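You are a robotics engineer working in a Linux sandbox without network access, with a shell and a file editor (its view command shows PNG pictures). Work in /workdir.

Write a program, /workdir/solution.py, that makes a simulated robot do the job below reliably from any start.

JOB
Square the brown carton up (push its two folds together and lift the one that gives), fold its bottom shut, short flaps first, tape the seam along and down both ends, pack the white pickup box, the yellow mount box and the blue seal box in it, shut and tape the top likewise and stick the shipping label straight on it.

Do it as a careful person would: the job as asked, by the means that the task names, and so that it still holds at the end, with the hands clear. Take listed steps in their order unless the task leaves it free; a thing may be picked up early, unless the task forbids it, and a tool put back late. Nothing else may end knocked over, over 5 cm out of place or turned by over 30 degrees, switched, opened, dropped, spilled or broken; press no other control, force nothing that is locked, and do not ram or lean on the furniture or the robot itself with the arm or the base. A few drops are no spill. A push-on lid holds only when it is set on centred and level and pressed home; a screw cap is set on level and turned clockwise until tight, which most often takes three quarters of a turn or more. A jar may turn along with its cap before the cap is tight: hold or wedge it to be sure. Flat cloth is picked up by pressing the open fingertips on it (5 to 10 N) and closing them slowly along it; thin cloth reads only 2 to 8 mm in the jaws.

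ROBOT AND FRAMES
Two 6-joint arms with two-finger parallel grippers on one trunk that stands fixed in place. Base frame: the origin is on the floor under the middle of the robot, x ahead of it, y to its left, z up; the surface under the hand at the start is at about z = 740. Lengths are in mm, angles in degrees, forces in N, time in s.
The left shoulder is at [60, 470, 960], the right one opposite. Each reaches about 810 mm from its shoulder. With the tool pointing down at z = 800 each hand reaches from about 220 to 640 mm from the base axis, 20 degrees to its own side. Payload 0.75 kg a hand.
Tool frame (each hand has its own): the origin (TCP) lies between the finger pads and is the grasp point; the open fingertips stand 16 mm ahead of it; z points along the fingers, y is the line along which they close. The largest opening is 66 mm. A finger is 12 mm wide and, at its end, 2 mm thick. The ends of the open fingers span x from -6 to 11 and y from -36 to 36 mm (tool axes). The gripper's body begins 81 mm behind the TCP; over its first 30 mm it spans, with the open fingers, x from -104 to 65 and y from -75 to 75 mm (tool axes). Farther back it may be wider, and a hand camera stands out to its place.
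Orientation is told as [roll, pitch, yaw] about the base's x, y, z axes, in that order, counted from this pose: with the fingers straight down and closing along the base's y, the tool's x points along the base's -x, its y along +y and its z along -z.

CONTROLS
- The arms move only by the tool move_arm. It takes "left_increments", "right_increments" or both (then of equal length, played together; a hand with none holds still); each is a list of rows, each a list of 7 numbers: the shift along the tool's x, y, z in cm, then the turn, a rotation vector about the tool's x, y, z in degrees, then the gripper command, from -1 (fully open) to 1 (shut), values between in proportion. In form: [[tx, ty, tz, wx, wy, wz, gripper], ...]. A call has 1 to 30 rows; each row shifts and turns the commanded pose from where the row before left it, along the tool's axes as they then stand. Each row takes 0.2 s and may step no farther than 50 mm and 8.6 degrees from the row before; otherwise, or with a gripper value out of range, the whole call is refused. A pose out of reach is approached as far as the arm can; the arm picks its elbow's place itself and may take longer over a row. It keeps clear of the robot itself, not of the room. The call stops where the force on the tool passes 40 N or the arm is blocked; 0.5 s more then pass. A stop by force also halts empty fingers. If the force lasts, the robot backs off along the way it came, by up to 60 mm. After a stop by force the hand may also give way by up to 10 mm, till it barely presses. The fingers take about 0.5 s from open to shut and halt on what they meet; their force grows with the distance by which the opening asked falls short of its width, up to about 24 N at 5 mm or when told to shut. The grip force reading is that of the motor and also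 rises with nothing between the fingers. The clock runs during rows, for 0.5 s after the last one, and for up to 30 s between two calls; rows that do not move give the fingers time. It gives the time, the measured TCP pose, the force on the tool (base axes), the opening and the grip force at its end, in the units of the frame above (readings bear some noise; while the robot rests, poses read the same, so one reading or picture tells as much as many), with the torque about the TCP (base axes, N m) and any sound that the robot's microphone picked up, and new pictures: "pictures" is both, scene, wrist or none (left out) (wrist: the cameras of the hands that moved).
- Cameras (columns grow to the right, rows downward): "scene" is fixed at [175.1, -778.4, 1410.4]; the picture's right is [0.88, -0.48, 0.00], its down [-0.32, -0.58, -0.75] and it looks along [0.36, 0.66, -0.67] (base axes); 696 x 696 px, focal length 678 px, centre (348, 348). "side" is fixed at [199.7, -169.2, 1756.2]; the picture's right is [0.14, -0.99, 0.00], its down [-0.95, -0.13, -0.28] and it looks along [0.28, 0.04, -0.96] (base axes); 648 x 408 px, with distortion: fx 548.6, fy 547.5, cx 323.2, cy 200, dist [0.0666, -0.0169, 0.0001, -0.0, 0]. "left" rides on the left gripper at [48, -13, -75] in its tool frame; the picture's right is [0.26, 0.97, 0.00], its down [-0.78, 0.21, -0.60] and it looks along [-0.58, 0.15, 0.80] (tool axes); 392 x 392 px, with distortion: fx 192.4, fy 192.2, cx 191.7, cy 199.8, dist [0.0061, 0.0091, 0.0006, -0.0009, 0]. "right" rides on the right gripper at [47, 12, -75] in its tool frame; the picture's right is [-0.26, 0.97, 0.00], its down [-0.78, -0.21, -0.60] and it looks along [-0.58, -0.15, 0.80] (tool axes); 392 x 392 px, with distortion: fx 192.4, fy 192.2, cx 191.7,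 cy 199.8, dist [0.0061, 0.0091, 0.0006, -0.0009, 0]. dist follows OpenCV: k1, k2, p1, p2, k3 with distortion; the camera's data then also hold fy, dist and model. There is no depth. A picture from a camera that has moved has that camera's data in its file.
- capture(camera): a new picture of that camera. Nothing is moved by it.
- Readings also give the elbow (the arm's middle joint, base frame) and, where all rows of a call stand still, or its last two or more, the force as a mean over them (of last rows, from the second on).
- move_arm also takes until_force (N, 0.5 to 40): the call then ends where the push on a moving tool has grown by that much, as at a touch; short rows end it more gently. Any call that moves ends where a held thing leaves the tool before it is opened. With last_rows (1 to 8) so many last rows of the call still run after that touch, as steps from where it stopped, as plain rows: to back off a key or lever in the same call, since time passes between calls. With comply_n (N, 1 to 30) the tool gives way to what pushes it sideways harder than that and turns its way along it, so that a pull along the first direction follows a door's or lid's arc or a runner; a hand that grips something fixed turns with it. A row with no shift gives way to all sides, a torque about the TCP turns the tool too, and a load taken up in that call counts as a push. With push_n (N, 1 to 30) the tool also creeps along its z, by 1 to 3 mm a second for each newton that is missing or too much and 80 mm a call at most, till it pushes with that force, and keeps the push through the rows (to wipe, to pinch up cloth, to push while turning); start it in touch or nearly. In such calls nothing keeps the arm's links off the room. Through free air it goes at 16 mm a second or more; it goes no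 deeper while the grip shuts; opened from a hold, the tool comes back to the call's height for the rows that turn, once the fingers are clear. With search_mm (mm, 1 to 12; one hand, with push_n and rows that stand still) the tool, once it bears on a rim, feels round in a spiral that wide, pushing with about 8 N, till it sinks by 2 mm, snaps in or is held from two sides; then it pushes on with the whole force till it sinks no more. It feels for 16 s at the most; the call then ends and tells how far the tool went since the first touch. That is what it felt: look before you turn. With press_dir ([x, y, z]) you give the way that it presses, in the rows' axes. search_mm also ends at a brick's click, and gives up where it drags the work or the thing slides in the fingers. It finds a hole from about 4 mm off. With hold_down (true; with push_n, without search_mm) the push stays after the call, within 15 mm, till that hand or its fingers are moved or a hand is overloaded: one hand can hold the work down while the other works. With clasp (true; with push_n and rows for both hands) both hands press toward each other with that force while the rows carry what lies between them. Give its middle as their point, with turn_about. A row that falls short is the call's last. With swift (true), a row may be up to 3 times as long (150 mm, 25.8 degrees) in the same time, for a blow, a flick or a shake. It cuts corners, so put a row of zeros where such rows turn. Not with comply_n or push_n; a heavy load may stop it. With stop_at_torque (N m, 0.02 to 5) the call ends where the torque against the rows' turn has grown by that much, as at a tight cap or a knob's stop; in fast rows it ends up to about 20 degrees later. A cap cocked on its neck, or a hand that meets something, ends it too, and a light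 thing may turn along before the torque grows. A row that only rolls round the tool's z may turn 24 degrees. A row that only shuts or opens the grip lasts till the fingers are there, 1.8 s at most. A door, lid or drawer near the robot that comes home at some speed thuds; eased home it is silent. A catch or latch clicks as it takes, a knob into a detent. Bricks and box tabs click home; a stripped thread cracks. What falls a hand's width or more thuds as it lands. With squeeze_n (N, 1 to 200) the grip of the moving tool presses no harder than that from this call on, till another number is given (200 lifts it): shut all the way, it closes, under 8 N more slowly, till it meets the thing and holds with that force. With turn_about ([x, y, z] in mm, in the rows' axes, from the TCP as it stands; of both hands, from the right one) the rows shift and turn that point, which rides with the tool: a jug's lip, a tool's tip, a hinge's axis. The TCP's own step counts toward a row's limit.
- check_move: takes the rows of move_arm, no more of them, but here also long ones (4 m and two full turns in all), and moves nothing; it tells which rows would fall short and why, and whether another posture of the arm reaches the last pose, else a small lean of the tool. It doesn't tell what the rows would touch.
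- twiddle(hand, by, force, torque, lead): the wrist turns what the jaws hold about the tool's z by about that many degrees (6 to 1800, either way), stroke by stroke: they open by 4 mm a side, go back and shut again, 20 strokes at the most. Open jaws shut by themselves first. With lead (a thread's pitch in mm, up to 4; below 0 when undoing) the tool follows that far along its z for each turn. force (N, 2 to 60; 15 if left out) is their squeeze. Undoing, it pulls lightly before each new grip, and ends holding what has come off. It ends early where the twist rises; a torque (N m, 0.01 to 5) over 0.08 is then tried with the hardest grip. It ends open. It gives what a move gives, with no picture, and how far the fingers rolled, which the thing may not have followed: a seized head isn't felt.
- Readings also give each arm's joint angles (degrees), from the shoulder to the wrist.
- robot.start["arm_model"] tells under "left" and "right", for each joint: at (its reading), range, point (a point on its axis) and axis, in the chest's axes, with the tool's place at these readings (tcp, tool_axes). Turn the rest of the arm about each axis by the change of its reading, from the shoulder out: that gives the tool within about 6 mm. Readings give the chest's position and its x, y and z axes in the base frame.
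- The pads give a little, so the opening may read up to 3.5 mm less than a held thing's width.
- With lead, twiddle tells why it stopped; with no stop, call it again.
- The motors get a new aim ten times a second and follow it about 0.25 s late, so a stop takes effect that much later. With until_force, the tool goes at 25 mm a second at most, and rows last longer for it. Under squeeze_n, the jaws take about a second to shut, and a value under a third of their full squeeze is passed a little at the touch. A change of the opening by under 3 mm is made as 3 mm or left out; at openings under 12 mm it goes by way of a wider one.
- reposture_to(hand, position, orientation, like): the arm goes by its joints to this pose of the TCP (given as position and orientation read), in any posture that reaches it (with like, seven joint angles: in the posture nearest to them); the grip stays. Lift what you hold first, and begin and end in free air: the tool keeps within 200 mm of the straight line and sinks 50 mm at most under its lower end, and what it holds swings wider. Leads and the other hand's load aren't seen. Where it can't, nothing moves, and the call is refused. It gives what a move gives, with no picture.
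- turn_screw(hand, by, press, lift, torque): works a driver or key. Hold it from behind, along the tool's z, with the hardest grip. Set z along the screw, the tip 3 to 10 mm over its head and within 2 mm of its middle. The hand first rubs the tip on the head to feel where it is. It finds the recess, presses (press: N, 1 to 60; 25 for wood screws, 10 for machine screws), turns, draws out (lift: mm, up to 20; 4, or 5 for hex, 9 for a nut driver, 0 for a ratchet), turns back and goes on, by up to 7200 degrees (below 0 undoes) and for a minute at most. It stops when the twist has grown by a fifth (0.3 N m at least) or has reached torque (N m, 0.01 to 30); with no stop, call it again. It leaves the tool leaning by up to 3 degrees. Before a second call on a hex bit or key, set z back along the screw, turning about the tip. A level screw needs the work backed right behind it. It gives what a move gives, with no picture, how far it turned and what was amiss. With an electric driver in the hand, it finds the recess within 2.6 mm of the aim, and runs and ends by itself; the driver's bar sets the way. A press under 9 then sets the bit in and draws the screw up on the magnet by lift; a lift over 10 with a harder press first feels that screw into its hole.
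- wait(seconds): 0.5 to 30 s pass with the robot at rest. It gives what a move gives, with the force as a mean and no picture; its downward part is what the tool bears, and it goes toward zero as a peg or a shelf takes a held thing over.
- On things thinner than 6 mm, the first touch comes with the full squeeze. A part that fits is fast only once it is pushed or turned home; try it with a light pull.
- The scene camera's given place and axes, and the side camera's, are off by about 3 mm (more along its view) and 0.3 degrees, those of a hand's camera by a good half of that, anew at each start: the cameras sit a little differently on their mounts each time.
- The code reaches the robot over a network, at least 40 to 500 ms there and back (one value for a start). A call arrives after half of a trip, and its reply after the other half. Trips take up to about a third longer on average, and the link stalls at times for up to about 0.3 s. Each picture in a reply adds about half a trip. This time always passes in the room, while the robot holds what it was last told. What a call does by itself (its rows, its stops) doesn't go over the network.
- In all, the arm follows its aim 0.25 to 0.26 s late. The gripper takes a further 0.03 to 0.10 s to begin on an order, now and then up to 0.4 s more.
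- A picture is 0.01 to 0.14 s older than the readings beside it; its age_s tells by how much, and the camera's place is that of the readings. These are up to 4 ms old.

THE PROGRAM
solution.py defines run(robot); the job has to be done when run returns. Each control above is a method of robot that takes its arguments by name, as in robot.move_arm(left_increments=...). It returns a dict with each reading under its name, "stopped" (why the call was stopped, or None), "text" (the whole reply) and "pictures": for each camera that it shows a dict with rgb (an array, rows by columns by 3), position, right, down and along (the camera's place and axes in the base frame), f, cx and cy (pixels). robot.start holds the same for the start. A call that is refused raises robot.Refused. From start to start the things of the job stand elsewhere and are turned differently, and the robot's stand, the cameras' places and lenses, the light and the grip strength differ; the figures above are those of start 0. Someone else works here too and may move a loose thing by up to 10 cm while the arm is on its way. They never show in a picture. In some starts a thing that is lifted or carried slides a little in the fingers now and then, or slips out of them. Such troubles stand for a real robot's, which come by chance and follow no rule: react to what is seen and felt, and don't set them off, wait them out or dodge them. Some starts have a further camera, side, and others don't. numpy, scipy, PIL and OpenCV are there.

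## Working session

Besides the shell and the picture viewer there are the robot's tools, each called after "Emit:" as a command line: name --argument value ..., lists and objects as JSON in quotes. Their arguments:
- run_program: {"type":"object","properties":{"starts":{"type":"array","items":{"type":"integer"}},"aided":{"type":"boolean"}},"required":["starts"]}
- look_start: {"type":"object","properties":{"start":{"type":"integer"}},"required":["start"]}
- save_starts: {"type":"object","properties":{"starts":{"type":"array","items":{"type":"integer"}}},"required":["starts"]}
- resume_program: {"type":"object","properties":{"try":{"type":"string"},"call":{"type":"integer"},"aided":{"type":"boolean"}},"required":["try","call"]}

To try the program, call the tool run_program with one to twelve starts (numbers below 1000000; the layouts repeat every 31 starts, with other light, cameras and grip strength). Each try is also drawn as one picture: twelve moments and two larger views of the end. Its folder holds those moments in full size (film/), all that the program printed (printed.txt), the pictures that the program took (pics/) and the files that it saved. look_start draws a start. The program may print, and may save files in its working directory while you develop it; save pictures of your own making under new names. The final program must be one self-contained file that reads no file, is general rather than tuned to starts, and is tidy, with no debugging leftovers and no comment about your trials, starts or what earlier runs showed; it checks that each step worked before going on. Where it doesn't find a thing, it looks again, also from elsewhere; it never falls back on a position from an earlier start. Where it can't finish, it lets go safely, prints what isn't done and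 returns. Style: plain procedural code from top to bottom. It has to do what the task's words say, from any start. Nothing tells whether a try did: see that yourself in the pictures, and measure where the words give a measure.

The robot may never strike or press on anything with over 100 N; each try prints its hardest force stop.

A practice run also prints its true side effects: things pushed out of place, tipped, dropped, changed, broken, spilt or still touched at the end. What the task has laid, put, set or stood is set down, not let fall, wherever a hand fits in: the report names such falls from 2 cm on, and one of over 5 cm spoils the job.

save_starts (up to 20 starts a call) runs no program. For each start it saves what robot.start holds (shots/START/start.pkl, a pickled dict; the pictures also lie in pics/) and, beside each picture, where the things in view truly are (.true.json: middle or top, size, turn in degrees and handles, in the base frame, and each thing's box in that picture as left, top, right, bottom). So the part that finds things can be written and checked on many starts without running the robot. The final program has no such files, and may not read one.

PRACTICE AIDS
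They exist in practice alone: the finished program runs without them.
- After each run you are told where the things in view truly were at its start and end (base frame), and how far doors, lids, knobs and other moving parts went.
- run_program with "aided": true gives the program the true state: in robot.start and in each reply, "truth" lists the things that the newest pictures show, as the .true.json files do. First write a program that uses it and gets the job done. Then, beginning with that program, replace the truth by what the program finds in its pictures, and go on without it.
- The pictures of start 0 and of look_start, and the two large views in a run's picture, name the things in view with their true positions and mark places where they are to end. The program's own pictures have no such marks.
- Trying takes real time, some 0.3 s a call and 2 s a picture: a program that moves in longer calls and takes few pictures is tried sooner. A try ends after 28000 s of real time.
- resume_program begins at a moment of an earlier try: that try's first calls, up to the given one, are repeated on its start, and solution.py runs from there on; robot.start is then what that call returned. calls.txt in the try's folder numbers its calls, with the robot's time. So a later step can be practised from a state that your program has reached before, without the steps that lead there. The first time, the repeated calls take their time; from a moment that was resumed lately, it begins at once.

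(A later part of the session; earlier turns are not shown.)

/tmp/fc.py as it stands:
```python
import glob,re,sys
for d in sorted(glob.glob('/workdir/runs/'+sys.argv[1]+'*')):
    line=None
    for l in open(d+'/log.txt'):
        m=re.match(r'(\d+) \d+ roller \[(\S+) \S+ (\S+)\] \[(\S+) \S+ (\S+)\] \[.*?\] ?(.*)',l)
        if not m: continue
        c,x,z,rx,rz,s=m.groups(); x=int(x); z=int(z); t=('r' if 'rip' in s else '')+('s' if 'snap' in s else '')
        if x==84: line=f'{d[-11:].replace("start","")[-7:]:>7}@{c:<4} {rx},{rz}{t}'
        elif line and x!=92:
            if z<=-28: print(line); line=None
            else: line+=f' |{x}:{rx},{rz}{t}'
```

```bash
cd /workdir; cat solution.py | head -30; ls bak | tail -10; ls runs | tail -5; ls /tmp/fc.py
```

```text
import sys; sys.path.insert(0,'/workdir/dev')
from h import *
@guard
def run(robot):
    D['scene']={P.CARTON,'held','packed','peeled','laid','tape'}
    P.wake(robot); steps(0); scene('end')
final_092.py
final_095.py
p_088
p_090
p_092
p_094
p_095
096_start236
096_start237
096_start238
096_start239
096_start240
/tmp/fc.py
```

```bash
cd /workdir; diff -r bak/p_095 dev/p; cat dev/sum.py | head -60
```

```text
diff -r bak/p_095/7_tape.py dev/p/7_tape.py
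98c98
<     roll((wall - 14, 0, top), level - 8, X - 5 * Z, on_top, lambda x, y, z: x > wall - 20)
---
>     roll((wall - 8, 0, top), level - 8, X - 5 * Z, on_top, lambda x, y, z: x > wall - 12)
116a117,126
> def seam_shows(view, end):
>     """Whether the view shows the dark line of a bare seam just before this end."""
>     across = apply(seam_frame(), [[(end * x, y, CARD) for x in (98, 102)] for y in range(-12, 13)])
>     pixels = project(view, camera_of(view), across)[0]
>     shade = sample(view.red, pixels)
>     line = np.minimum(shade[:-8], shade[8:]) - shade[4:-4]
>     note("line", end, line.max())
>     return line.max() > 0.15 and not sample(view.hidden, pixels, 0, 1).any()
> 
> 
124c134
<     contrast = np.full((2, len(points)), np.nan)
---
>     contrast, bare = np.full((2, len(points)), np.nan), False
135a146
>             bare |= seam_shows(view, end)
138c149
<     return (contrast < 0.1).any(0).sum() < 2
---
>     return not bare and (contrast < 0.1).any(0).sum() < 2
diff -r bak/p_095/8_pack.py dev/p/8_pack.py
158c158
<     jaws([RIGHT], 0)
---
>     jaws([RIGHT], 0, 18)
# sum.py RUN: one line per start: troubles, tape results, label
import sys,glob,re
for dd in sorted(glob.glob(f'/workdir/runs/{sys.argv[1]}*'),key=lambda d:int(d.split('start')[1])):
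    out=[dd.split('start')[1]+':']
    for l in open(dd+'/log.txt'):
        w=l.split()
        if w[2]=='tape' and w[3]!='gun':
            t=''.join('?' if x=='nan' else '#' if int(x)>=10 else '.' for x in w[3:]); out.append('T' if '.' not in t and '?' not in t else f'T@{w[0]}[{t[:21]} {t[21:25]} {t[25:]}]')
        elif w[2] in('SAY','ERROR','GAVE'): out.append(f'\n    {w[0]} '+re.sub(r"[()'\[\],]|; the commanded.*?one\.",'',' '.join(w[2:]))[:190]+'\n   ')
        elif w[2]=='STOP' and 'held thing' not in l: out.append(f'STOP@{w[0]}')
        elif w[2]=='label' and w[3]!='way': out.append('L'+' '.join(w[3:]))
        elif w[2]=='end,': out.append(f'| {w[0]} calls {w[4]} s')
    print(*out)
```

Emit:
run_program --starts '[233,53,29,230,237,113,125,114,54,222]' --aided true

```text
start 233: the program ran to its end; ended at 2468 s after 1128 calls; force stops 0; side effects: none; picture: runs/098_start233/film.png
truly, at the start (base frame, mm): brown carton middle [485.0, -73.0, 742.0], turned -78.0 degrees; white pickup box middle [391.0, -503.0, 757.0], turned -72.0 degrees; brown carton inside top [441.0, -83.0, 818.0], turned -78.0 degrees; yellow mount box middle [398.0, 240.0, 760.0], turned -95.0 degrees; blue seal box middle [364.0, 99.0, 755.0], turned -164.0 degrees; shipping label middle [599.0, -444.0, 815.0], turned -75.0 degrees; brown carton back bottom flap middle [430.0, -239.0, 751.0], turned to 0.0 degrees (shut 90.0, open 0.0); brown carton right bottom flap middle [441.0, -272.0, 744.0], turned to -0.0 degrees (shut 90.0, open 0.0); brown carton back wall middle [517.0, -220.0, 751.0], turned to 178.0 degrees (shut 90.0, open 0.0); brown carton right wall middle [524.0, -254.0, 744.0], turned to 2.0 degrees (shut 90.0, open 0.0);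 brown carton left bottom flap middle [394.0, -57.0, 748.0], turned to 0.0 degrees (shut 90.0, open 0.0); brown carton left wall middle [477.0, -39.0, 748.0], turned to 2.0 degrees (shut 90.0, open 0.0); brown carton front bottom flap middle [398.0, -92.0, 742.0], turned to 0.0 degrees (shut 90.0, open 0.0); brown carton back top flap middle [603.0, -201.0, 751.0], turned to 0.0 degrees (shut 90.0, open 0.0); label feeder middle [624.0, -437.0, 777.0], turned -75.0 degrees; brown carton left top flap middle [560.0, -21.0, 748.0], turned to 0.0 degrees (shut 90.0, open 0.0)
truly, at the end (base frame, mm): brown carton middle [466.0, 5.0, 792.0], turned -93.0 degrees; white pickup box middle [353.0, -34.0, 764.0], turned -95.0 degrees; brown carton inside top [390.0, 10.0, 748.0], turned -93.0 degrees; yellow mount box middle [420.0, -47.0, 767.0], turned 86.0 degrees; blue seal box middle [391.0, 62.0, 762.0], turned 87.0 degrees; shipping label middle [362.0, 6.0, 845.0], turned -4.0 degrees
truly, parts that move: brown carton back bottom flap turns from 90 (shut) to 0 (open) degrees: 0 at the start, -0.6 to 90.3 on the way, 90 at the end; brown carton right bottom flap turns from 90 (shut) to 0 (open) degrees: -0 at the start, -0 to 102.7 on the way, 89.7 at the end; brown carton back wall turns from 90 (shut) to 0 (open) degrees: 178 at the start, 45 to 178 on the way, 92.6 at the end; brown carton right wall turns from 90 (shut) to 0 (open) degrees: 2 at the start, 2 to 135 on the way, 87.4 at the end; brown carton left bottom flap turns from 90 (shut) to 0 (open) degrees: 0 at the start, 0 to 100.2 on the way, 89.7 at the end; brown carton left wall turns from 90 (shut) to 0 (open) degrees: 2 at the start, 2 to 135 on the way, 87.4 at the end; brown carton front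 bottom flap turns from 90 (shut) to 0 (open) degrees: 0 at the start, -3.9 to 90.3 on the way, 90 at the end; brown carton back top flap turns from 90 (shut) to 0 (open) degrees: 0 at the start, -33.2 to 90.3 on the way, 90.3 at the end

start 53: the program ran to its end; ended at 1995 s after 1029 calls; force stops 0; side effects: none; picture: runs/098_start53/film.png
truly, at the start (base frame, mm): brown carton middle [379.0, -60.0, 742.0], turned -81.0 degrees; white pickup box middle [508.0, -560.0, 757.0], turned 161.0 degrees; brown carton inside top [335.0, -67.0, 818.0], turned -81.0 degrees; yellow mount box middle [357.0, 274.0, 760.0], turned -64.0 degrees; blue seal box middle [370.0, 150.0, 755.0], turned 146.0 degrees; shipping label middle [485.0, -411.0, 815.0], turned -94.0 degrees; brown carton back bottom flap middle [313.0, -222.0, 751.0], turned to 0.0 degrees (shut 90.0, open 0.0); brown carton back wall middle [401.0, -208.0, 751.0], turned to 178.0 degrees (shut 90.0, open 0.0); brown carton left wall middle [374.0, -25.0, 748.0], turned to 2.0 degrees (shut 90.0, open 0.0); brown carton left bottom flap middle [290.0, -38.0, 748.0], turned to 0.0 degrees (shut 90.0, open 0.0); brown carton back top flap middle [489.0, -195.0, 751.0], turned to 0.0 degrees (shut 90.0, open 0.0); brown carton left top flap middle [458.0, -13.0, 748.0], turned to 0.0 degrees (shut 90.0, open 0.0); brown carton front bottom flap middle [291.0, -73.0, 742.0], turned to 0.0 degrees (shut 90.0, open 0.0); brown carton front top flap middle [467.0, -47.0, 742.0], turned to 0.0 degrees (shut 90.0, open 0.0); red tape gun middle [518.0, 256.0, 769.0], turned -86.0 degrees; label feeder middle [511.0, -413.0, 777.0], turned -94.0 degrees
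truly, at the end (base frame, mm): brown carton middle [463.0, -47.0, 792.0], turned -91.0 degrees; white pickup box middle [353.0, -88.0, 764.0], turned -91.0 degrees; brown carton inside top [386.0, -45.0, 748.0], turned -91.0 degrees; yellow mount box middle [418.0, -99.0, 767.0], turned 90.0 degrees; blue seal box middle [386.0, 10.0, 762.0], turned -1.0 degrees; shipping label middle [354.0, -51.0, 845.0], turned -1.0 degrees; label feeder middle [511.0, -413.0, 777.0], turned -94.0 degrees
truly, parts that move: brown carton back bottom flap turns from 90 (shut) to 0 (open) degrees: 0 at the start, -0.1 to 90.3 on the way, 90 at the end; brown carton back wall turns from 90 (shut) to 0 (open) degrees: 178 at the start, 45 to 178 on the way, 92.6 at the end; brown carton left wall turns from 90 (shut) to 0 (open) degrees: 2 at the start, 2 to 135 on the way, 87.4 at the end; brown carton left bottom flap turns from 90 (shut) to 0 (open) degrees: 0 at the start, 0 to 102.5 on the way, 89.7 at the end; brown carton back top flap turns from 90 (shut) to 0 (open) degrees: 0 at the start, -29.1 to 90.3 on the way, 90.3 at the end; brown carton left top flap turns from 90 (shut) to 0 (open) degrees: 0 at the start, 0 to 100 on the way, 89.9 at the end; brown carton front bottom flap turns from 90 (shut) to 0 (open) degrees: 0 at the start, -3.6 to 90.3 on the way, 90 at the end; brown carton front top flap turns from 90 (shut) to 0 (open) degrees: 0 at the start, -38.9 to 90.3 on the way, 90.2 at the end

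start 29: the program ran to its end; ended at 1838 s after 1000 calls; force stops 0; side effects: none; picture: runs/098_start29/film.png
truly, at the start (base frame, mm): white pickup box middle [389.0, -457.0, 757.0], turned -48.0 degrees; brown carton inside top [380.0, -105.0, 818.0], turned -95.0 degrees; yellow mount box middle [403.0, 304.0, 760.0], turned -122.0 degrees; blue seal box middle [335.0, 63.0, 755.0], turned -11.0 degrees; shipping label middle [492.0, -496.0, 815.0], turned -90.0 degrees; brown carton left bottom flap middle [343.0, -67.0, 748.0], turned to 0.0 degrees (shut 90.0, open 0.0); brown carton back bottom flap middle [322.0, -250.0, 751.0], turned to 0.0 degrees (shut 90.0, open 0.0); brown carton front bottom flap middle [336.0, -101.0, 742.0], turned to 0.0 degrees (shut 90.0, open 0.0); brown carton right bottom flap middle [323.0, -286.0, 744.0], turned to -0.0 degrees (shut 90.0, open 0.0); brown carton back wall middle [411.0, -258.0, 751.0], turned to 178.0 degrees (shut 90.0, open 0.0); brown carton right wall middle [407.0, -294.0, 744.0], turned to 2.0 degrees (shut 90.0, open 0.0); brown carton left wall middle [427.0, -74.0, 748.0], turned to 2.0 degrees (shut 90.0, open 0.0); brown carton back top flap middle [499.0, -266.0, 751.0], turned to 0.0 degrees (shut 90.0, open 0.0); brown carton right top flap middle [492.0, -301.0, 744.0], turned to -0.0 degrees (shut 90.0, open 0.0); brown carton left top flap middle [512.0, -82.0, 748.0], turned to 0.0 degrees (shut 90.0, open 0.0); brown carton front top flap middle [513.0, -117.0, 742.0], turned to 0.0 degrees (shut 90.0, open 0.0)
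truly, at the end (base frame, mm): brown carton middle [468.0, 9.0, 792.0], turned -91.0 degrees; white pickup box middle [358.0, -33.0, 764.0], turned -91.0 degrees; yellow mount box middle [422.0, -41.0, 767.0], turned -89.0 degrees; blue seal box middle [391.0, 66.0, 762.0], turned -91.0 degrees; shipping label middle [361.0, 7.0, 845.0], turned 0.0 degrees; label feeder middle [518.0, -496.0, 777.0], turned -90.0 degrees
truly, parts that move: brown carton left bottom flap turns from 90 (shut) to 0 (open) degrees: 0 at the start, 0 to 101.2 on the way, 89.7 at the end; brown carton back bottom flap turns from 90 (shut) to 0 (open) degrees: 0 at the start, 0 to 90.3 on the way, 90 at the end; brown carton front bottom flap turns from 90 (shut) to 0 (open) degrees: 0 at the start, -3.7 to 90.3 on the way, 90 at the end; brown carton right bottom flap turns from 90 (shut) to 0 (open) degrees: -0 at the start, -0.3 to 100.6 on the way, 89.8 at the end; brown carton back wall turns from 90 (shut) to 0 (open) degrees: 178 at the start, 45 to 178 on the way, 92.6 at the end; brown carton right wall turns from 90 (shut) to 0 (open) degrees: 2 at the start, 2 to 135 on the way, 87.4 at the end; brown carton left wall turns from 90 (shut) to 0 (open) degrees: 2 at the start, 2 to 135 on the way, 87.4 at the end; brown carton back top flap turns from 90 (shut) to 0 (open) degrees: 0 at the start, -32.7 to 90.3 on the way, 90.3 at the end

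start 230: the program ran to its end; ended at 2010 s after 1055 calls; force stops 0; side effects: none; picture: runs/098_start230/film.png
truly, at the start (base frame, mm): brown carton middle [394.0, -102.0, 742.0], turned -60.0 degrees; white pickup box middle [357.0, -459.0, 757.0], turned -115.0 degrees; brown carton inside top [355.0, -124.0, 818.0], turned -60.0 degrees; yellow mount box middle [320.0, 206.0, 760.0], turned -63.0 degrees; blue seal box middle [336.0, 86.0, 755.0], turned -145.0 degrees; shipping label middle [480.0, -476.0, 815.0], turned -60.0 degrees; brown carton back bottom flap middle [391.0, -276.0, 751.0], turned to 0.0 degrees (shut 90.0, open 0.0); label feeder middle [502.0, -463.0, 777.0], turned -60.0 degrees; brown carton back wall middle [468.0, -232.0, 751.0], turned to 178.0 degrees (shut 90.0, open 0.0); brown carton left wall middle [377.0, -72.0, 748.0], turned to 2.0 degrees (shut 90.0, open 0.0); brown carton left top flap middle [450.0, -30.0, 748.0], turned to 0.0 degrees (shut 90.0, open 0.0); brown carton left bottom flap middle [303.0, -113.0, 748.0], turned to 0.0 degrees (shut 90.0, open 0.0); brown carton back top flap middle [545.0, -189.0, 751.0], turned to 0.0 degrees (shut 90.0, open 0.0); brown carton front top flap middle [471.0, -58.0, 742.0], turned to 0.0 degrees (shut 90.0, open 0.0); brown carton front bottom flap middle [317.0, -146.0, 742.0], turned to 0.0 degrees (shut 90.0, open 0.0); red tape gun middle [485.0, 249.0, 769.0], turned -103.0 degrees
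truly, at the end (base frame, mm): brown carton middle [468.0, -43.0, 792.0], turned -91.0 degrees; white pickup box middle [359.0, -92.0, 764.0], turned 88.0 degrees; brown carton inside top [391.0, -42.0, 748.0], turned -91.0 degrees; yellow mount box middle [426.0, -97.0, 767.0], turned 89.0 degrees; blue seal box middle [395.0, 9.0, 762.0], turned -90.0 degrees; shipping label middle [360.0, -49.0, 845.0], turned -1.0 degrees; label feeder middle [502.0, -463.0, 777.0], turned -60.0 degrees
truly, parts that move: brown carton back bottom flap turns from 90 (shut) to 0 (open) degrees: 0 at the start, 0 to 90.3 on the way, 90 at the end; brown carton back wall turns from 90 (shut) to 0 (open) degrees: 178 at the start, 45 to 178 on the way, 92.6 at the end; brown carton left wall turns from 90 (shut) to 0 (open) degrees: 2 at the start, 2 to 135 on the way, 87.4 at the end; brown carton left top flap turns from 90 (shut) to 0 (open) degrees: 0 at the start, -0.4 to 99.8 on the way, 90 at the end; brown carton left bottom flap turns from 90 (shut) to 0 (open) degrees: 0 at the start, -0.4 to 102 on the way, 89.7 at the end; brown carton back top flap turns from 90 (shut) to 0 (open) degrees: 0 at the start, -31.5 to 90.3 on the way, 90.3 at the end; brown carton front top flap turns from 90 (shut) to 0 (open) degrees: 0 at the start, -40.5 to 90.3 on the way, 90.2 at the end; brown carton front bottom flap turns from 90 (shut) to 0 (open) degrees: 0 at the start, -3.8 to 90.3 on the way, 90 at the end

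start 237: the program ran to its end; ended at 1960 s after 976 calls; force stops 0; side effects: none; picture: runs/098_start237/film.png
truly, at the start (base frame, mm): brown carton middle [325.0, -45.0, 742.0], turned -74.0 degrees; white pickup box middle [344.0, -509.0, 757.0], turned 0.0 degrees; brown carton inside top [283.0, -57.0, 818.0], turned -74.0 degrees; yellow mount box middle [244.0, 324.0, 760.0], turned 91.0 degrees; blue seal box middle [241.0, 217.0, 755.0], turned 30.0 degrees; shipping label middle [366.0, -390.0, 815.0], turned -77.0 degrees; label feeder middle [391.0, -384.0, 777.0], turned -77.0 degrees; brown carton left wall middle [316.0, -11.0, 748.0], turned to 2.0 degrees (shut 90.0, open 0.0); brown carton left bottom flap middle [234.0, -35.0, 748.0], turned to 0.0 degrees (shut 90.0, open 0.0); brown carton back wall middle [367.0, -189.0, 751.0], turned to 178.0 degrees (shut 90.0, open 0.0); brown carton left top flap middle [397.0, 12.0, 748.0], turned to 0.0 degrees (shut 90.0, open 0.0); brown carton back bottom flap middle [281.0, -213.0, 751.0], turned to 0.0 degrees (shut 90.0, open 0.0); brown carton front bottom flap middle [240.0, -69.0, 742.0], turned to 0.0 degrees (shut 90.0, open 0.0); brown carton back top flap middle [452.0, -164.0, 751.0], turned to 0.0 degrees (shut 90.0, open 0.0); brown carton front top flap middle [411.0, -20.0, 742.0], turned to 0.0 degrees (shut 90.0, open 0.0); red tape gun middle [456.0, 269.0, 769.0], turned -78.0 degrees
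truly, at the end (base frame, mm): brown carton middle [467.0, -45.0, 792.0], turned -92.0 degrees; white pickup box middle [356.0, -81.0, 764.0], turned 89.0 degrees; brown carton inside top [390.0, -42.0, 748.0], turned -92.0 degrees; yellow mount box middle [422.0, -96.0, 767.0], turned -88.0 degrees; blue seal box middle [393.0, 15.0, 762.0], turned 90.0 degrees; shipping label middle [360.0, -42.0, 845.0], turned -2.0 degrees; label feeder middle [391.0, -384.0, 777.0], turned -77.0 degrees
truly, parts that move: brown carton left wall turns from 90 (shut) to 0 (open) degrees: 2 at the start, 2 to 135 on the way, 87.4 at the end; brown carton left bottom flap turns from 90 (shut) to 0 (open) degrees: 0 at the start, 0 to 104.1 on the way, 89.7 at the end; brown carton back wall turns from 90 (shut) to 0 (open) degrees: 178 at the start, 45 to 178 on the way, 92.6 at the end; brown carton left top flap turns from 90 (shut) to 0 (open) degrees: 0 at the start, 0 to 99.5 on the way, 90 at the end; brown carton back bottom flap turns from 90 (shut) to 0 (open) degrees: 0 at the start, 0 to 90.3 on the way, 90 at the end; brown carton front bottom flap turns from 90 (shut) to 0 (open) degrees: 0 at the start, -3.9 to 90.3 on the way, 90 at the end; brown carton back top flap turns from 90 (shut) to 0 (open) degrees: 0 at the start, -32.1 to 90.3 on the way, 90.3 at the end; brown carton front top flap turns from 90 (shut) to 0 (open) degrees: 0 at the start, -39.6 to 90.3 on the way, 90.2 at the end

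start 113: the program ran to its end; ended at 2081 s after 965 calls; force stops 0; side effects: none; picture: runs/098_start113/film.png
truly, at the start (base frame, mm): white pickup box middle [343.0, -509.0, 757.0], turned 0.0 degrees; brown carton inside top [283.0, -57.0, 818.0], turned -74.0 degrees; yellow mount box middle [245.0, 324.0, 760.0], turned 91.0 degrees; blue seal box middle [241.0, 217.0, 755.0], turned 30.0 degrees; shipping label middle [366.0, -390.0, 815.0], turned -77.0 degrees; label feeder middle [391.0, -384.0, 777.0], turned -77.0 degrees; brown carton right wall middle [376.0, -223.0, 744.0], turned to 2.0 degrees (shut 90.0, open 0.0); brown carton back wall middle [367.0, -189.0, 751.0], turned to 178.0 degrees (shut 90.0, open 0.0); brown carton back top flap middle [452.0, -165.0, 751.0], turned to 0.0 degrees (shut 90.0, open 0.0); brown carton left wall middle [316.0, -11.0, 748.0], turned to 2.0 degrees (shut 90.0, open 0.0); brown carton left bottom flap middle [234.0, -35.0, 748.0], turned to 0.0 degrees (shut 90.0, open 0.0); brown carton back bottom flap middle [281.0, -213.0, 751.0], turned to 0.0 degrees (shut 90.0, open 0.0); brown carton left top flap middle [397.0, 12.0, 748.0], turned to 0.0 degrees (shut 90.0, open 0.0); brown carton front bottom flap middle [240.0, -69.0, 742.0], turned to 0.0 degrees (shut 90.0, open 0.0); brown carton front top flap middle [411.0, -20.0, 742.0], turned to 0.0 degrees (shut 90.0, open 0.0); red tape gun middle [456.0, 269.0, 769.0], turned -78.0 degrees
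truly, at the end (base frame, mm): brown carton middle [465.0, -45.0, 792.0], turned -91.0 degrees; white pickup box middle [356.0, -89.0, 764.0], turned 89.0 degrees; brown carton inside top [388.0, -44.0, 748.0], turned -91.0 degrees; yellow mount box middle [419.0, -101.0, 767.0], turned -91.0 degrees; blue seal box middle [390.0, 9.0, 762.0], turned 90.0 degrees; shipping label middle [357.0, -42.0, 845.0], turned 0.0 degrees; label feeder middle [390.0, -385.0, 777.0], turned -77.0 degrees
truly, parts that move: brown carton right wall turns from 90 (shut) to 0 (open) degrees: 2 at the start, 2 to 135 on the way, 87.4 at the end; brown carton back wall turns from 90 (shut) to 0 (open) degrees: 178 at the start, 45 to 178 on the way, 92.6 at the end; brown carton back top flap turns from 90 (shut) to 0 (open) degrees: 0 at the start, -31.1 to 90.3 on the way, 90.3 at the end; brown carton left wall turns from 90 (shut) to 0 (open) degrees: 2 at the start, 2 to 135 on the way, 87.4 at the end; brown carton left bottom flap turns from 90 (shut) to 0 (open) degrees: 0 at the start, 0 to 104.7 on the way, 89.7 at the end; brown carton back bottom flap turns from 90 (shut) to 0 (open) degrees: 0 at the start, 0 to 90.3 on the way, 90 at the end; brown carton left top flap turns from 90 (shut) to 0 (open) degrees: 0 at the start, -0.1 to 99.5 on the way, 90 at the end; brown carton front bottom flap turns from 90 (shut) to 0 (open) degrees: 0 at the start, -3.9 to 90.3 on the way, 90 at the end

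start 125: the program ran to its end; ended at 2169 s after 1026 calls; force stops 0; side effects: none; picture: runs/098_start125/film.png
truly, at the start (base frame, mm): brown carton middle [434.0, -104.0, 742.0], turned -70.0 degrees; white pickup box middle [380.0, -488.0, 757.0], turned -118.0 degrees; brown carton inside top [392.0, -119.0, 818.0], turned -70.0 degrees; yellow mount box middle [325.0, 210.0, 760.0], turned 48.0 degrees; blue seal box middle [310.0, 308.0, 755.0], turned -84.0 degrees; shipping label middle [520.0, -428.0, 815.0], turned -123.0 degrees; brown carton right bottom flap middle [416.0, -306.0, 744.0], turned to -0.0 degrees (shut 90.0, open 0.0); brown carton back bottom flap middle [401.0, -275.0, 751.0], turned to 0.0 degrees (shut 90.0, open 0.0); label feeder middle [541.0, -442.0, 777.0], turned -123.0 degrees; brown carton back wall middle [484.0, -245.0, 751.0], turned to 178.0 degrees (shut 90.0, open 0.0); brown carton left bottom flap middle [342.0, -99.0, 748.0], turned to 0.0 degrees (shut 90.0, open 0.0); brown carton left wall middle [422.0, -71.0, 748.0], turned to 2.0 degrees (shut 90.0, open 0.0); brown carton front bottom flap middle [350.0, -134.0, 742.0], turned to 0.0 degrees (shut 90.0, open 0.0); brown carton right top flap middle [576.0, -249.0, 744.0], turned to -0.0 degrees (shut 90.0, open 0.0); brown carton back top flap middle [568.0, -215.0, 751.0], turned to 0.0 degrees (shut 90.0, open 0.0); brown carton left top flap middle [502.0, -42.0, 748.0], turned to 0.0 degrees (shut 90.0, open 0.0)
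truly, at the end (base frame, mm): brown carton middle [471.0, -58.0, 792.0], turned -94.0 degrees; white pickup box middle [363.0, -84.0, 764.0], turned 88.0 degrees; brown carton inside top [395.0, -53.0, 748.0], turned -94.0 degrees; yellow mount box middle [433.0, -105.0, 767.0], turned -88.0 degrees; blue seal box middle [403.0, 3.0, 762.0], turned 88.0 degrees; shipping label middle [360.0, -53.0, 845.0], turned -5.0 degrees; label feeder middle [541.0, -442.0, 777.0], turned -123.0 degrees
truly, parts that move: brown carton right bottom flap turns from 90 (shut) to 0 (open) degrees: -0 at the start, -0.1 to 101.2 on the way, 89.8 at the end; brown carton back bottom flap turns from 90 (shut) to 0 (open) degrees: 0 at the start, 0 to 90.3 on the way, 90 at the end; brown carton back wall turns from 90 (shut) to 0 (open) degrees: 178 at the start, 45 to 178 on the way, 91.9 at the end; brown carton left bottom flap turns from 90 (shut) to 0 (open) degrees: 0 at the start, 0 to 101.9 on the way, 89.7 at the end; brown carton left wall turns from 90 (shut) to 0 (open) degrees: 2 at the start, 2 to 135 on the way, 88.1 at the end; brown carton front bottom flap turns from 90 (shut) to 0 (open) degrees: 0 at the start, -3.6 to 90.4 on the way, 90 at the end; brown carton right top flap turns from 90 (shut) to 0 (open) degrees: -0 at the start, -0 to 99.7 on the way, 90 at the end; brown carton back top flap turns from 90 (shut) to 0 (open) degrees: 0 at the start, -32.7 to 90.3 on the way, 90.3 at the end

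start 114: the program ran to its end; ended at 2118 s after 1121 calls; force stops 0; side effects: none; picture: runs/098_start114/film.png
truly, at the start (base frame, mm): brown carton middle [449.0, -217.0, 742.0], turned -179.0 degrees; white pickup box middle [295.0, -518.0, 757.0], turned -58.0 degrees; brown carton inside top [448.0, -173.0, 818.0], turned -179.0 degrees; yellow mount box middle [284.0, 25.0, 760.0], turned 2.0 degrees; blue seal box middle [277.0, 211.0, 755.0], turned 98.0 degrees; shipping label middle [390.0, -450.0, 815.0], turned -90.0 degrees; brown carton back bottom flap middle [297.0, -132.0, 751.0], turned to 0.0 degrees (shut 90.0, open 0.0); label feeder middle [416.0, -450.0, 777.0], turned -90.0 degrees; brown carton back top flap middle [301.0, -310.0, 751.0], turned to 0.0 degrees (shut 90.0, open 0.0); brown carton back wall middle [299.0, -221.0, 751.0], turned to 178.0 degrees (shut 90.0, open 0.0); brown carton front bottom flap middle [447.0, -129.0, 742.0], turned to 0.0 degrees (shut 90.0, open 0.0); brown carton front top flap middle [451.0, -306.0, 742.0], turned to 0.0 degrees (shut 90.0, open 0.0); brown carton left bottom flap middle [482.0, -132.0, 748.0], turned to 0.0 degrees (shut 90.0, open 0.0); brown carton left top flap middle [486.0, -302.0, 748.0], turned to 0.0 degrees (shut 90.0, open 0.0); red tape gun middle [424.0, 231.0, 769.0], turned -80.0 degrees; brown carton left wall middle [484.0, -217.0, 748.0], turned to 2.0 degrees (shut 90.0, open 0.0)
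truly, at the end (base frame, mm): brown carton middle [459.0, -108.0, 792.0], turned -91.0 degrees; white pickup box middle [350.0, -151.0, 764.0], turned -91.0 degrees; brown carton inside top [382.0, -106.0, 748.0], turned -91.0 degrees; yellow mount box middle [416.0, -159.0, 767.0], turned 88.0 degrees; blue seal box middle [386.0, -47.0, 762.0], turned -92.0 degrees; shipping label middle [351.0, -110.0, 846.0], turned -1.0 degrees; label feeder middle [416.0, -450.0, 777.0], turned -90.0 degrees; brown carton right top flap middle [378.0, -183.0, 839.0], turned to 90.0 degrees (shut 90.0, open 0.0); brown carton right wall middle [379.0, -221.0, 792.0], turned to 87.4 degrees (shut 90.0, open 0.0)
truly, parts that move: brown carton back bottom flap turns from 90 (shut) to 0 (open) degrees: 0 at the start, 0 to 90.3 on the way, 90 at the end; brown carton back top flap turns from 90 (shut) to 0 (open) degrees: 0 at the start, -34.8 to 90.3 on the way, 90.3 at the end; brown carton back wall turns from 90 (shut) to 0 (open) degrees: 178 at the start, 45 to 178 on the way, 92.6 at the end; brown carton front bottom flap turns from 90 (shut) to 0 (open) degrees: 0 at the start, -3.7 to 90.3 on the way, 90 at the end; brown carton front top flap turns from 90 (shut) to 0 (open) degrees: 0 at the start, -40.8 to 90.3 on the way, 90.2 at the end; brown carton left bottom flap turns from 90 (shut) to 0 (open) degrees: 0 at the start, -0.3 to 105.1 on the way, 89.7 at the end; brown carton left top flap turns from 90 (shut) to 0 (open) degrees: 0 at the start, -1.4 to 101.3 on the way, 90 at the end; brown carton left wall turns from 90 (shut) to 0 (open) degrees: 2 at the start, 2 to 135 on the way, 87.4 at the end

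start 54: the program ran to its end; ended at 1782 s after 980 calls; force stops 0; side effects: none; picture: runs/098_start54/film.png
truly, at the start (base frame, mm): white pickup box middle [386.0, -423.0, 757.0], turned -34.0 degrees; brown carton inside top [431.0, 12.0, 818.0], turned -112.0 degrees; yellow mount box middle [351.0, 438.0, 760.0], turned 174.0 degrees; blue seal box middle [350.0, 303.0, 755.0], turned -168.0 degrees; shipping label middle [605.0, -333.0, 815.0], turned -111.0 degrees; brown carton left bottom flap middle [406.0, 60.0, 748.0], turned to 0.0 degrees (shut 90.0, open 0.0); red tape gun middle [514.0, 346.0, 769.0], turned -99.0 degrees; brown carton front bottom flap middle [390.0, 29.0, 742.0], turned to 0.0 degrees (shut 90.0, open 0.0); brown carton back bottom flap middle [334.0, -110.0, 751.0], turned to 0.0 degrees (shut 90.0, open 0.0); brown carton left wall middle [485.0, 28.0, 748.0], turned to 2.0 degrees (shut 90.0, open 0.0); brown carton right bottom flap middle [324.0, -144.0, 744.0], turned to -0.0 degrees (shut 90.0, open 0.0); brown carton back wall middle [416.0, -143.0, 751.0], turned to 178.0 degrees (shut 90.0, open 0.0); brown carton right wall middle [403.0, -176.0, 744.0], turned to 2.0 degrees (shut 90.0, open 0.0); brown carton left top flap middle [564.0, -3.0, 748.0], turned to 0.0 degrees (shut 90.0, open 0.0); brown carton front top flap middle [555.0, -37.0, 742.0], turned to 0.0 degrees (shut 90.0, open 0.0); brown carton back top flap middle [499.0, -176.0, 751.0], turned to 0.0 degrees (shut 90.0, open 0.0)
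truly, at the end (base frame, mm): brown carton middle [471.0, 13.0, 792.0], turned -91.0 degrees; white pickup box middle [360.0, -35.0, 764.0], turned 88.0 degrees; brown carton inside top [395.0, 14.0, 748.0], turned -91.0 degrees; yellow mount box middle [426.0, -40.0, 767.0], turned -91.0 degrees; blue seal box middle [397.0, 66.0, 762.0], turned 1.0 degrees; shipping label middle [360.0, 9.0, 845.0], turned -1.0 degrees
truly, parts that move: brown carton left bottom flap turns from 90 (shut) to 0 (open) degrees: 0 at the start, -0.7 to 102.8 on the way, 89.7 at the end; brown carton front bottom flap turns from 90 (shut) to 0 (open) degrees: 0 at the start, -3.9 to 90.3 on the way, 90 at the end; brown carton back bottom flap turns from 90 (shut) to 0 (open) degrees: 0 at the start, 0 to 90.3 on the way, 90 at the end; brown carton left wall turns from 90 (shut) to 0 (open) degrees: 2 at the start, 2 to 135 on the way, 87.4 at the end; brown carton right bottom flap turns from 90 (shut) to 0 (open) degrees: -0 at the start, -0.3 to 100.7 on the way, 89.8 at the end; brown carton back wall turns from 90 (shut) to 0 (open) degrees: 178 at the start, 45 to 178 on the way, 92.6 at the end; brown carton right wall turns from 90 (shut) to 0 (open) degrees: 2 at the start, 2 to 135 on the way, 87.4 at the end; brown carton left top flap turns from 90 (shut) to 0 (open) degrees: 0 at the start, -0.8 to 99.3 on the way, 90 at the end

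start 222: the program ran to its end; ended at 2145 s after 1034 calls; force stops 0; side effects: none; picture: runs/098_start222/film.png
truly, at the start (base frame, mm): brown carton middle [460.0, -75.0, 742.0], turned -90.0 degrees; white pickup box middle [364.0, -401.0, 757.0], turned 100.0 degrees; brown carton inside top [415.0, -75.0, 818.0], turned -90.0 degrees; yellow mount box middle [383.0, 258.0, 760.0], turned -71.0 degrees; blue seal box middle [341.0, 111.0, 755.0], turned -126.0 degrees; shipping label middle [490.0, -450.0, 815.0], turned -90.0 degrees; brown carton back wall middle [460.0, -225.0, 751.0], turned to 178.0 degrees (shut 90.0, open 0.0); brown carton back bottom flap middle [371.0, -225.0, 751.0], turned to 0.0 degrees (shut 90.0, open 0.0); label feeder middle [516.0, -450.0, 777.0], turned -90.0 degrees; brown carton back top flap middle [549.0, -225.0, 751.0], turned to 0.0 degrees (shut 90.0, open 0.0); brown carton left bottom flap middle [375.0, -40.0, 748.0], turned to 0.0 degrees (shut 90.0, open 0.0); brown carton front bottom flap middle [371.0, -75.0, 742.0], turned to 0.0 degrees (shut 90.0, open 0.0); brown carton front top flap middle [549.0, -75.0, 742.0], turned to 0.0 degrees (shut 90.0, open 0.0); brown carton left wall middle [460.0, -40.0, 748.0], turned to 2.0 degrees (shut 90.0, open 0.0); brown carton left top flap middle [545.0, -40.0, 748.0], turned to 0.0 degrees (shut 90.0, open 0.0); red tape gun middle [524.0, 231.0, 769.0], turned -80.0 degrees
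truly, at the end (base frame, mm): brown carton middle [467.0, -51.0, 792.0], turned -92.0 degrees; white pickup box middle [357.0, -94.0, 764.0], turned -92.0 degrees; brown carton inside top [390.0, -49.0, 748.0], turned -92.0 degrees; yellow mount box middle [426.0, -110.0, 767.0], turned 90.0 degrees; blue seal box middle [396.0, 5.0, 762.0], turned -90.0 degrees; shipping label middle [355.0, -51.0, 845.0], turned -1.0 degrees; label feeder middle [516.0, -450.0, 777.0], turned -90.0 degrees
truly, parts that move: brown carton back wall turns from 90 (shut) to 0 (open) degrees: 178 at the start, 45 to 178 on the way, 92.4 at the end; brown carton back bottom flap turns from 90 (shut) to 0 (open) degrees: 0 at the start, 0 to 90.3 on the way, 90 at the end; brown carton back top flap turns from 90 (shut) to 0 (open) degrees: 0 at the start, -36.4 to 90.3 on the way, 90 at the end; brown carton left bottom flap turns from 90 (shut) to 0 (open) degrees: 0 at the start, 0 to 105.3 on the way, 89.7 at the end; brown carton front bottom flap turns from 90 (shut) to 0 (open) degrees: 0 at the start, -4 to 90.3 on the way, 90 at the end; brown carton front top flap turns from 90 (shut) to 0 (open) degrees: 0 at the start, -38 to 90.3 on the way, 89.8 at the end; brown carton left wall turns from 90 (shut) to 0 (open) degrees: 2 at the start, 2 to 135 on the way, 87.6 at the end; brown carton left top flap turns from 90 (shut) to 0 (open) degrees: 0 at the start, -0.6 to 99.9 on the way, 89.7 at the end
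```

```bash
cd /workdir; python3 dev/sum.py 098; dev/l 098 line | awk '{print}' | cut -c1-80 | head -70; cat dev/corners.py; cat /tmp/fc.py
```

```text
29: Lfeeder [495 -491 1] 2 err [3 5 1] T T Lfeeder [495 -491 1] 2 err [3 5 1] Lfeeder [0 0 0] 0.00 err [-457 496 -1] L[-2 -0 -178] 0.87 | 1000 calls 3350 s
53: Lfeeder [490 -411 -4] 2 err [5 -0 0] T T Lfeeder [489 -412 -4] 2 err [4 -1 0] Lfeeder [0 0 0] 0.00 err [-448 408 3] L[-2 -0 -0] 0.80 | 1029 calls 3566 s
54: Lfeeder [604 -335 -22] 2 err [-1 -2 -1] T T Lfeeder [605 -335 -22] 2 err [-0 -2 -1] Lfeeder [0 0 0] 0.00 err [-570 323 21] L[-2 2 -0] 0.78 | 980 calls 3365 s
113: Lfeeder [364 -393 12] 2 err [-2 -3 -1] T T Lfeeder [364 -393 12] 2 err [-2 -3 -1] Lfeeder [0 0 0] 0.00 err [-322 398 -13] L[2 0 1] 0.85 | 965 calls 3671 s
114: Lfeeder [398 -450 -0] 2 err [8 0 -0] T T Lfeeder [398 -450 -0] 2 err [8 0 -0] Lfeeder [0 0 0] 0.00 err [-353 451 0] L[-2 2 1] 0.87 
    1095 SAY Taking it up again: the tape gun slipped out of the left hand. pick 1280 move 387 check_grips 297
    | 1121 calls 3659 s
125: Lfeeder [521 -419 -33] 2 err [1 9 0] T 
    643 SAY Could not pack the boxes: the blue box slipped out of the left hand. pack_boxes 2162 pack 2125 travel 575 move 387 check_grips 297
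    T Lfeeder [522 -420 -32] 2 err [2 8 1] Lfeeder [0 0 0] 0.00 err [-490 407 33] L[-0 2 1] 0.88 | 1026 calls 3737 s
222: Lfeeder [490 -447 -0] 2 err [-0 3 -0] T 
    808 SAY Taking it up again: the tape gun slipped out of the left hand. pick 1280 move 387 check_grips 297
    T Lfeeder [490 -447 -0] 2 err [-0 3 -0] Lfeeder [0 0 0] 0.00 err [-453 448 -1] L[-2 2 1] 0.83 | 1034 calls 3732 s
230: Lfeeder [471 -480 29] 2 err [-9 -4 -1] 
    431 SAY Taking it up again: the tape gun slipped out of the left hand. pick 1280 move 387 check_grips 297
    T T Lfeeder [471 -480 29] 2 err [-9 -4 -1] Lfeeder [595 -436 -84] 0.99 err [147 55 67] L[-4 -0 -0] 0.81 | 1055 calls 3549 s
233: Lfeeder [604 -436 15] 2 err [5 8 0] T T Lfeeder [604 -436 15] 2 err [5 8 0] Lfeeder [0 0 0] 0.00 err [-564 455 -14] L[-2 -4 -1] 0.86 | 1128 calls 4286 s
237: Lfeeder [364 -392 12] 2 err [-2 -2 -1] T T Lfeeder [364 -393 12] 2 err [-2 -3 -1] Lfeeder [0 0 0] 0.00 err [-321 398 -13] L[2 -2 1] 0.85 
    948 SAY Taking it up again: the tape gun slipped out of the left hand. pick 1280 move 387 check_grips 297
    | 976 calls 3583 s
== 098_start113
442 968 line 1 0.01
445 973 line 1 0.00
450 984 line -1 0.01
453 989 line -1 0.01
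841 1850 line 1 0.00
844 1855 line 1 0.00
849 1865 line -1 0.01
852 1871 line -1 0.01
== 098_start114
602 1111 line 1 0.01
605 1115 line 1 0.01
610 1123 line -1 0.01
613 1128 line -1 0.01
985 1885 line 1 0.00
988 1889 line 1 0.01
993 1898 line -1 0.01
996 1903 line -1 0.01
== 098_start125
482 1012 line 1 0.01
485 1018 line 1 0.00
490 1027 line -1 0.00
493 1032 line -1 0.01
904 1933 line 1 0.00
907 1938 line 1 0.00
912 1947 line -1 0.01
915 1953 line -1 0.01
== 098_start222
502 1039 line 1 0.01
505 1044 line 1 0.00
510 1053 line -1 0.00
513 1058 line -1 0.00
911 1920 line 1 0.02
914 1924 line 1 0.01
919 1934 line -1 0.00
922 1940 line -1 0.00
== 098_start230
536 1003 line 1 0.01
539 1008 line 1 0.00
544 1016 line -1 0.00
547 1020 line -1 0.00
932 1804 line 1 0.01
935 1808 line 1 0.01
940 1817 line -1 0.00
943 1822 line -1 -0.00
== 098_start233
636 1379 line 1 0.01
639 1384 line 1 0.02
644 1394 line -1 0.01
647 1399 line -1 -0.00
1029 2286 line 1 0.00
1032 2291 line 1 0.01
1037 2301 line -1 0.00
1040 2308 line -1 0.00
== 098_start237
441 911 line 1 0.00
444 915 line 1 0.01
449 925 line -1 0.01
452 930 line -1 0.00
834 1720 line 1 0.01
837 1724 line 1 0.01
842 1734 line -1 0.00
845 1739 line -1 0.00
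== 098_start29
522 959 line 1 0.01
525 963 line 1 0.01
530 970 line -1 0.01
533 975 line -1 0.00
925 1729 line 1 0.01
928 1733 line 1 0.01
# corners.py RUN : zoom on the four taped corners of each try (last bottom check, last top check)
import sys,glob,cv2,json,numpy as np,os
rows=[]
for d in sorted(glob.glob(f'/workdir/runs/{sys.argv[1]}*'),key=lambda d:int(d.split('start')[1])):
    F=sorted((int(os.path.basename(f).split('_')[0]),f) for f in glob.glob(d+'/pics/*.png')); F=[x for x in F if x[0]>200 and 'scene' not in x[1]]
    J=[json.load(open(f[:-4]+'.json')) for _,f in F]; side=[f.split('_')[-1][0] for _,f in F]
    checks=[i for i in range(len(F)-3) if side[i:i+4]==list('llrr') and F[i+3][0]-F[i][0]<26 and J[i]['position'][1]-J[i+2]['position'][1]>380 and abs(J[i+1]['position'][1]-J[i+3]['position'][1])<400 and J[i+1]['position'][2]>J[i]['position'][2]-40 and abs(J[i]['position'][2]-J[i+2]['position'][2])<90]
    bottom=[i for i in checks if F[i][0]<F[checks[0]][0]+300]; top=[i for i in checks if i not in bottom]; row=[]
    for c in (bottom,top):
        for k,(x,y) in ((0,(185,104)),(2,(198,104))):
            im=cv2.resize(cv2.imread(F[c[-1]+k][1])[y-48:y+48,x-48:x+48],(185,185),interpolation=cv2.INTER_CUBIC).astype(np.float32)
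            im=np.clip(im*min(2.0,190/np.median(im[...,2])),0,255).astype(np.uint8)
            cv2.putText(im,d.split('start')[1]+' '+'BT'[c is top]+'far' *(k==0)+'near'*(k==2),(3,14),0,.5,(255,0,0),1); row.append(im)
    rows.append(np.hstack(row))
rows+=[0*rows[0]]*(len(rows)%2)
cv2.imwrite('/tmp/a.png',np.vstack([np.hstack(rows[i:i+2]) for i in range(0,len(rows),2)]))
import glob,re,sys
for d in sorted(glob.glob('/workdir/runs/'+sys.argv[1]+'*')):
    line=None
    for l in open(d+'/log.txt'):
        m=re.match(r'(\d+) \d+ roller \[(\S+) \S+ (\S+)\] \[(\S+) \S+ (\S+)\] \[.*?\] ?(.*)',l)
        if not m: continue
        c,x,z,rx,rz,s=m.groups(); x=int(x); z=int(z); t=('r' if 'rip' in s else '')+('s' if 'snap' in s else '')
        if x==84: line=f'{d[-11:].replace("start","")[-7:]:>7}@{c:<4} {rx},{rz}{t}'
        elif line and x!=92:
            if z<=-28: print(line); line=None
            else: line+=f' |{x}:{rx},{rz}{t}'
```

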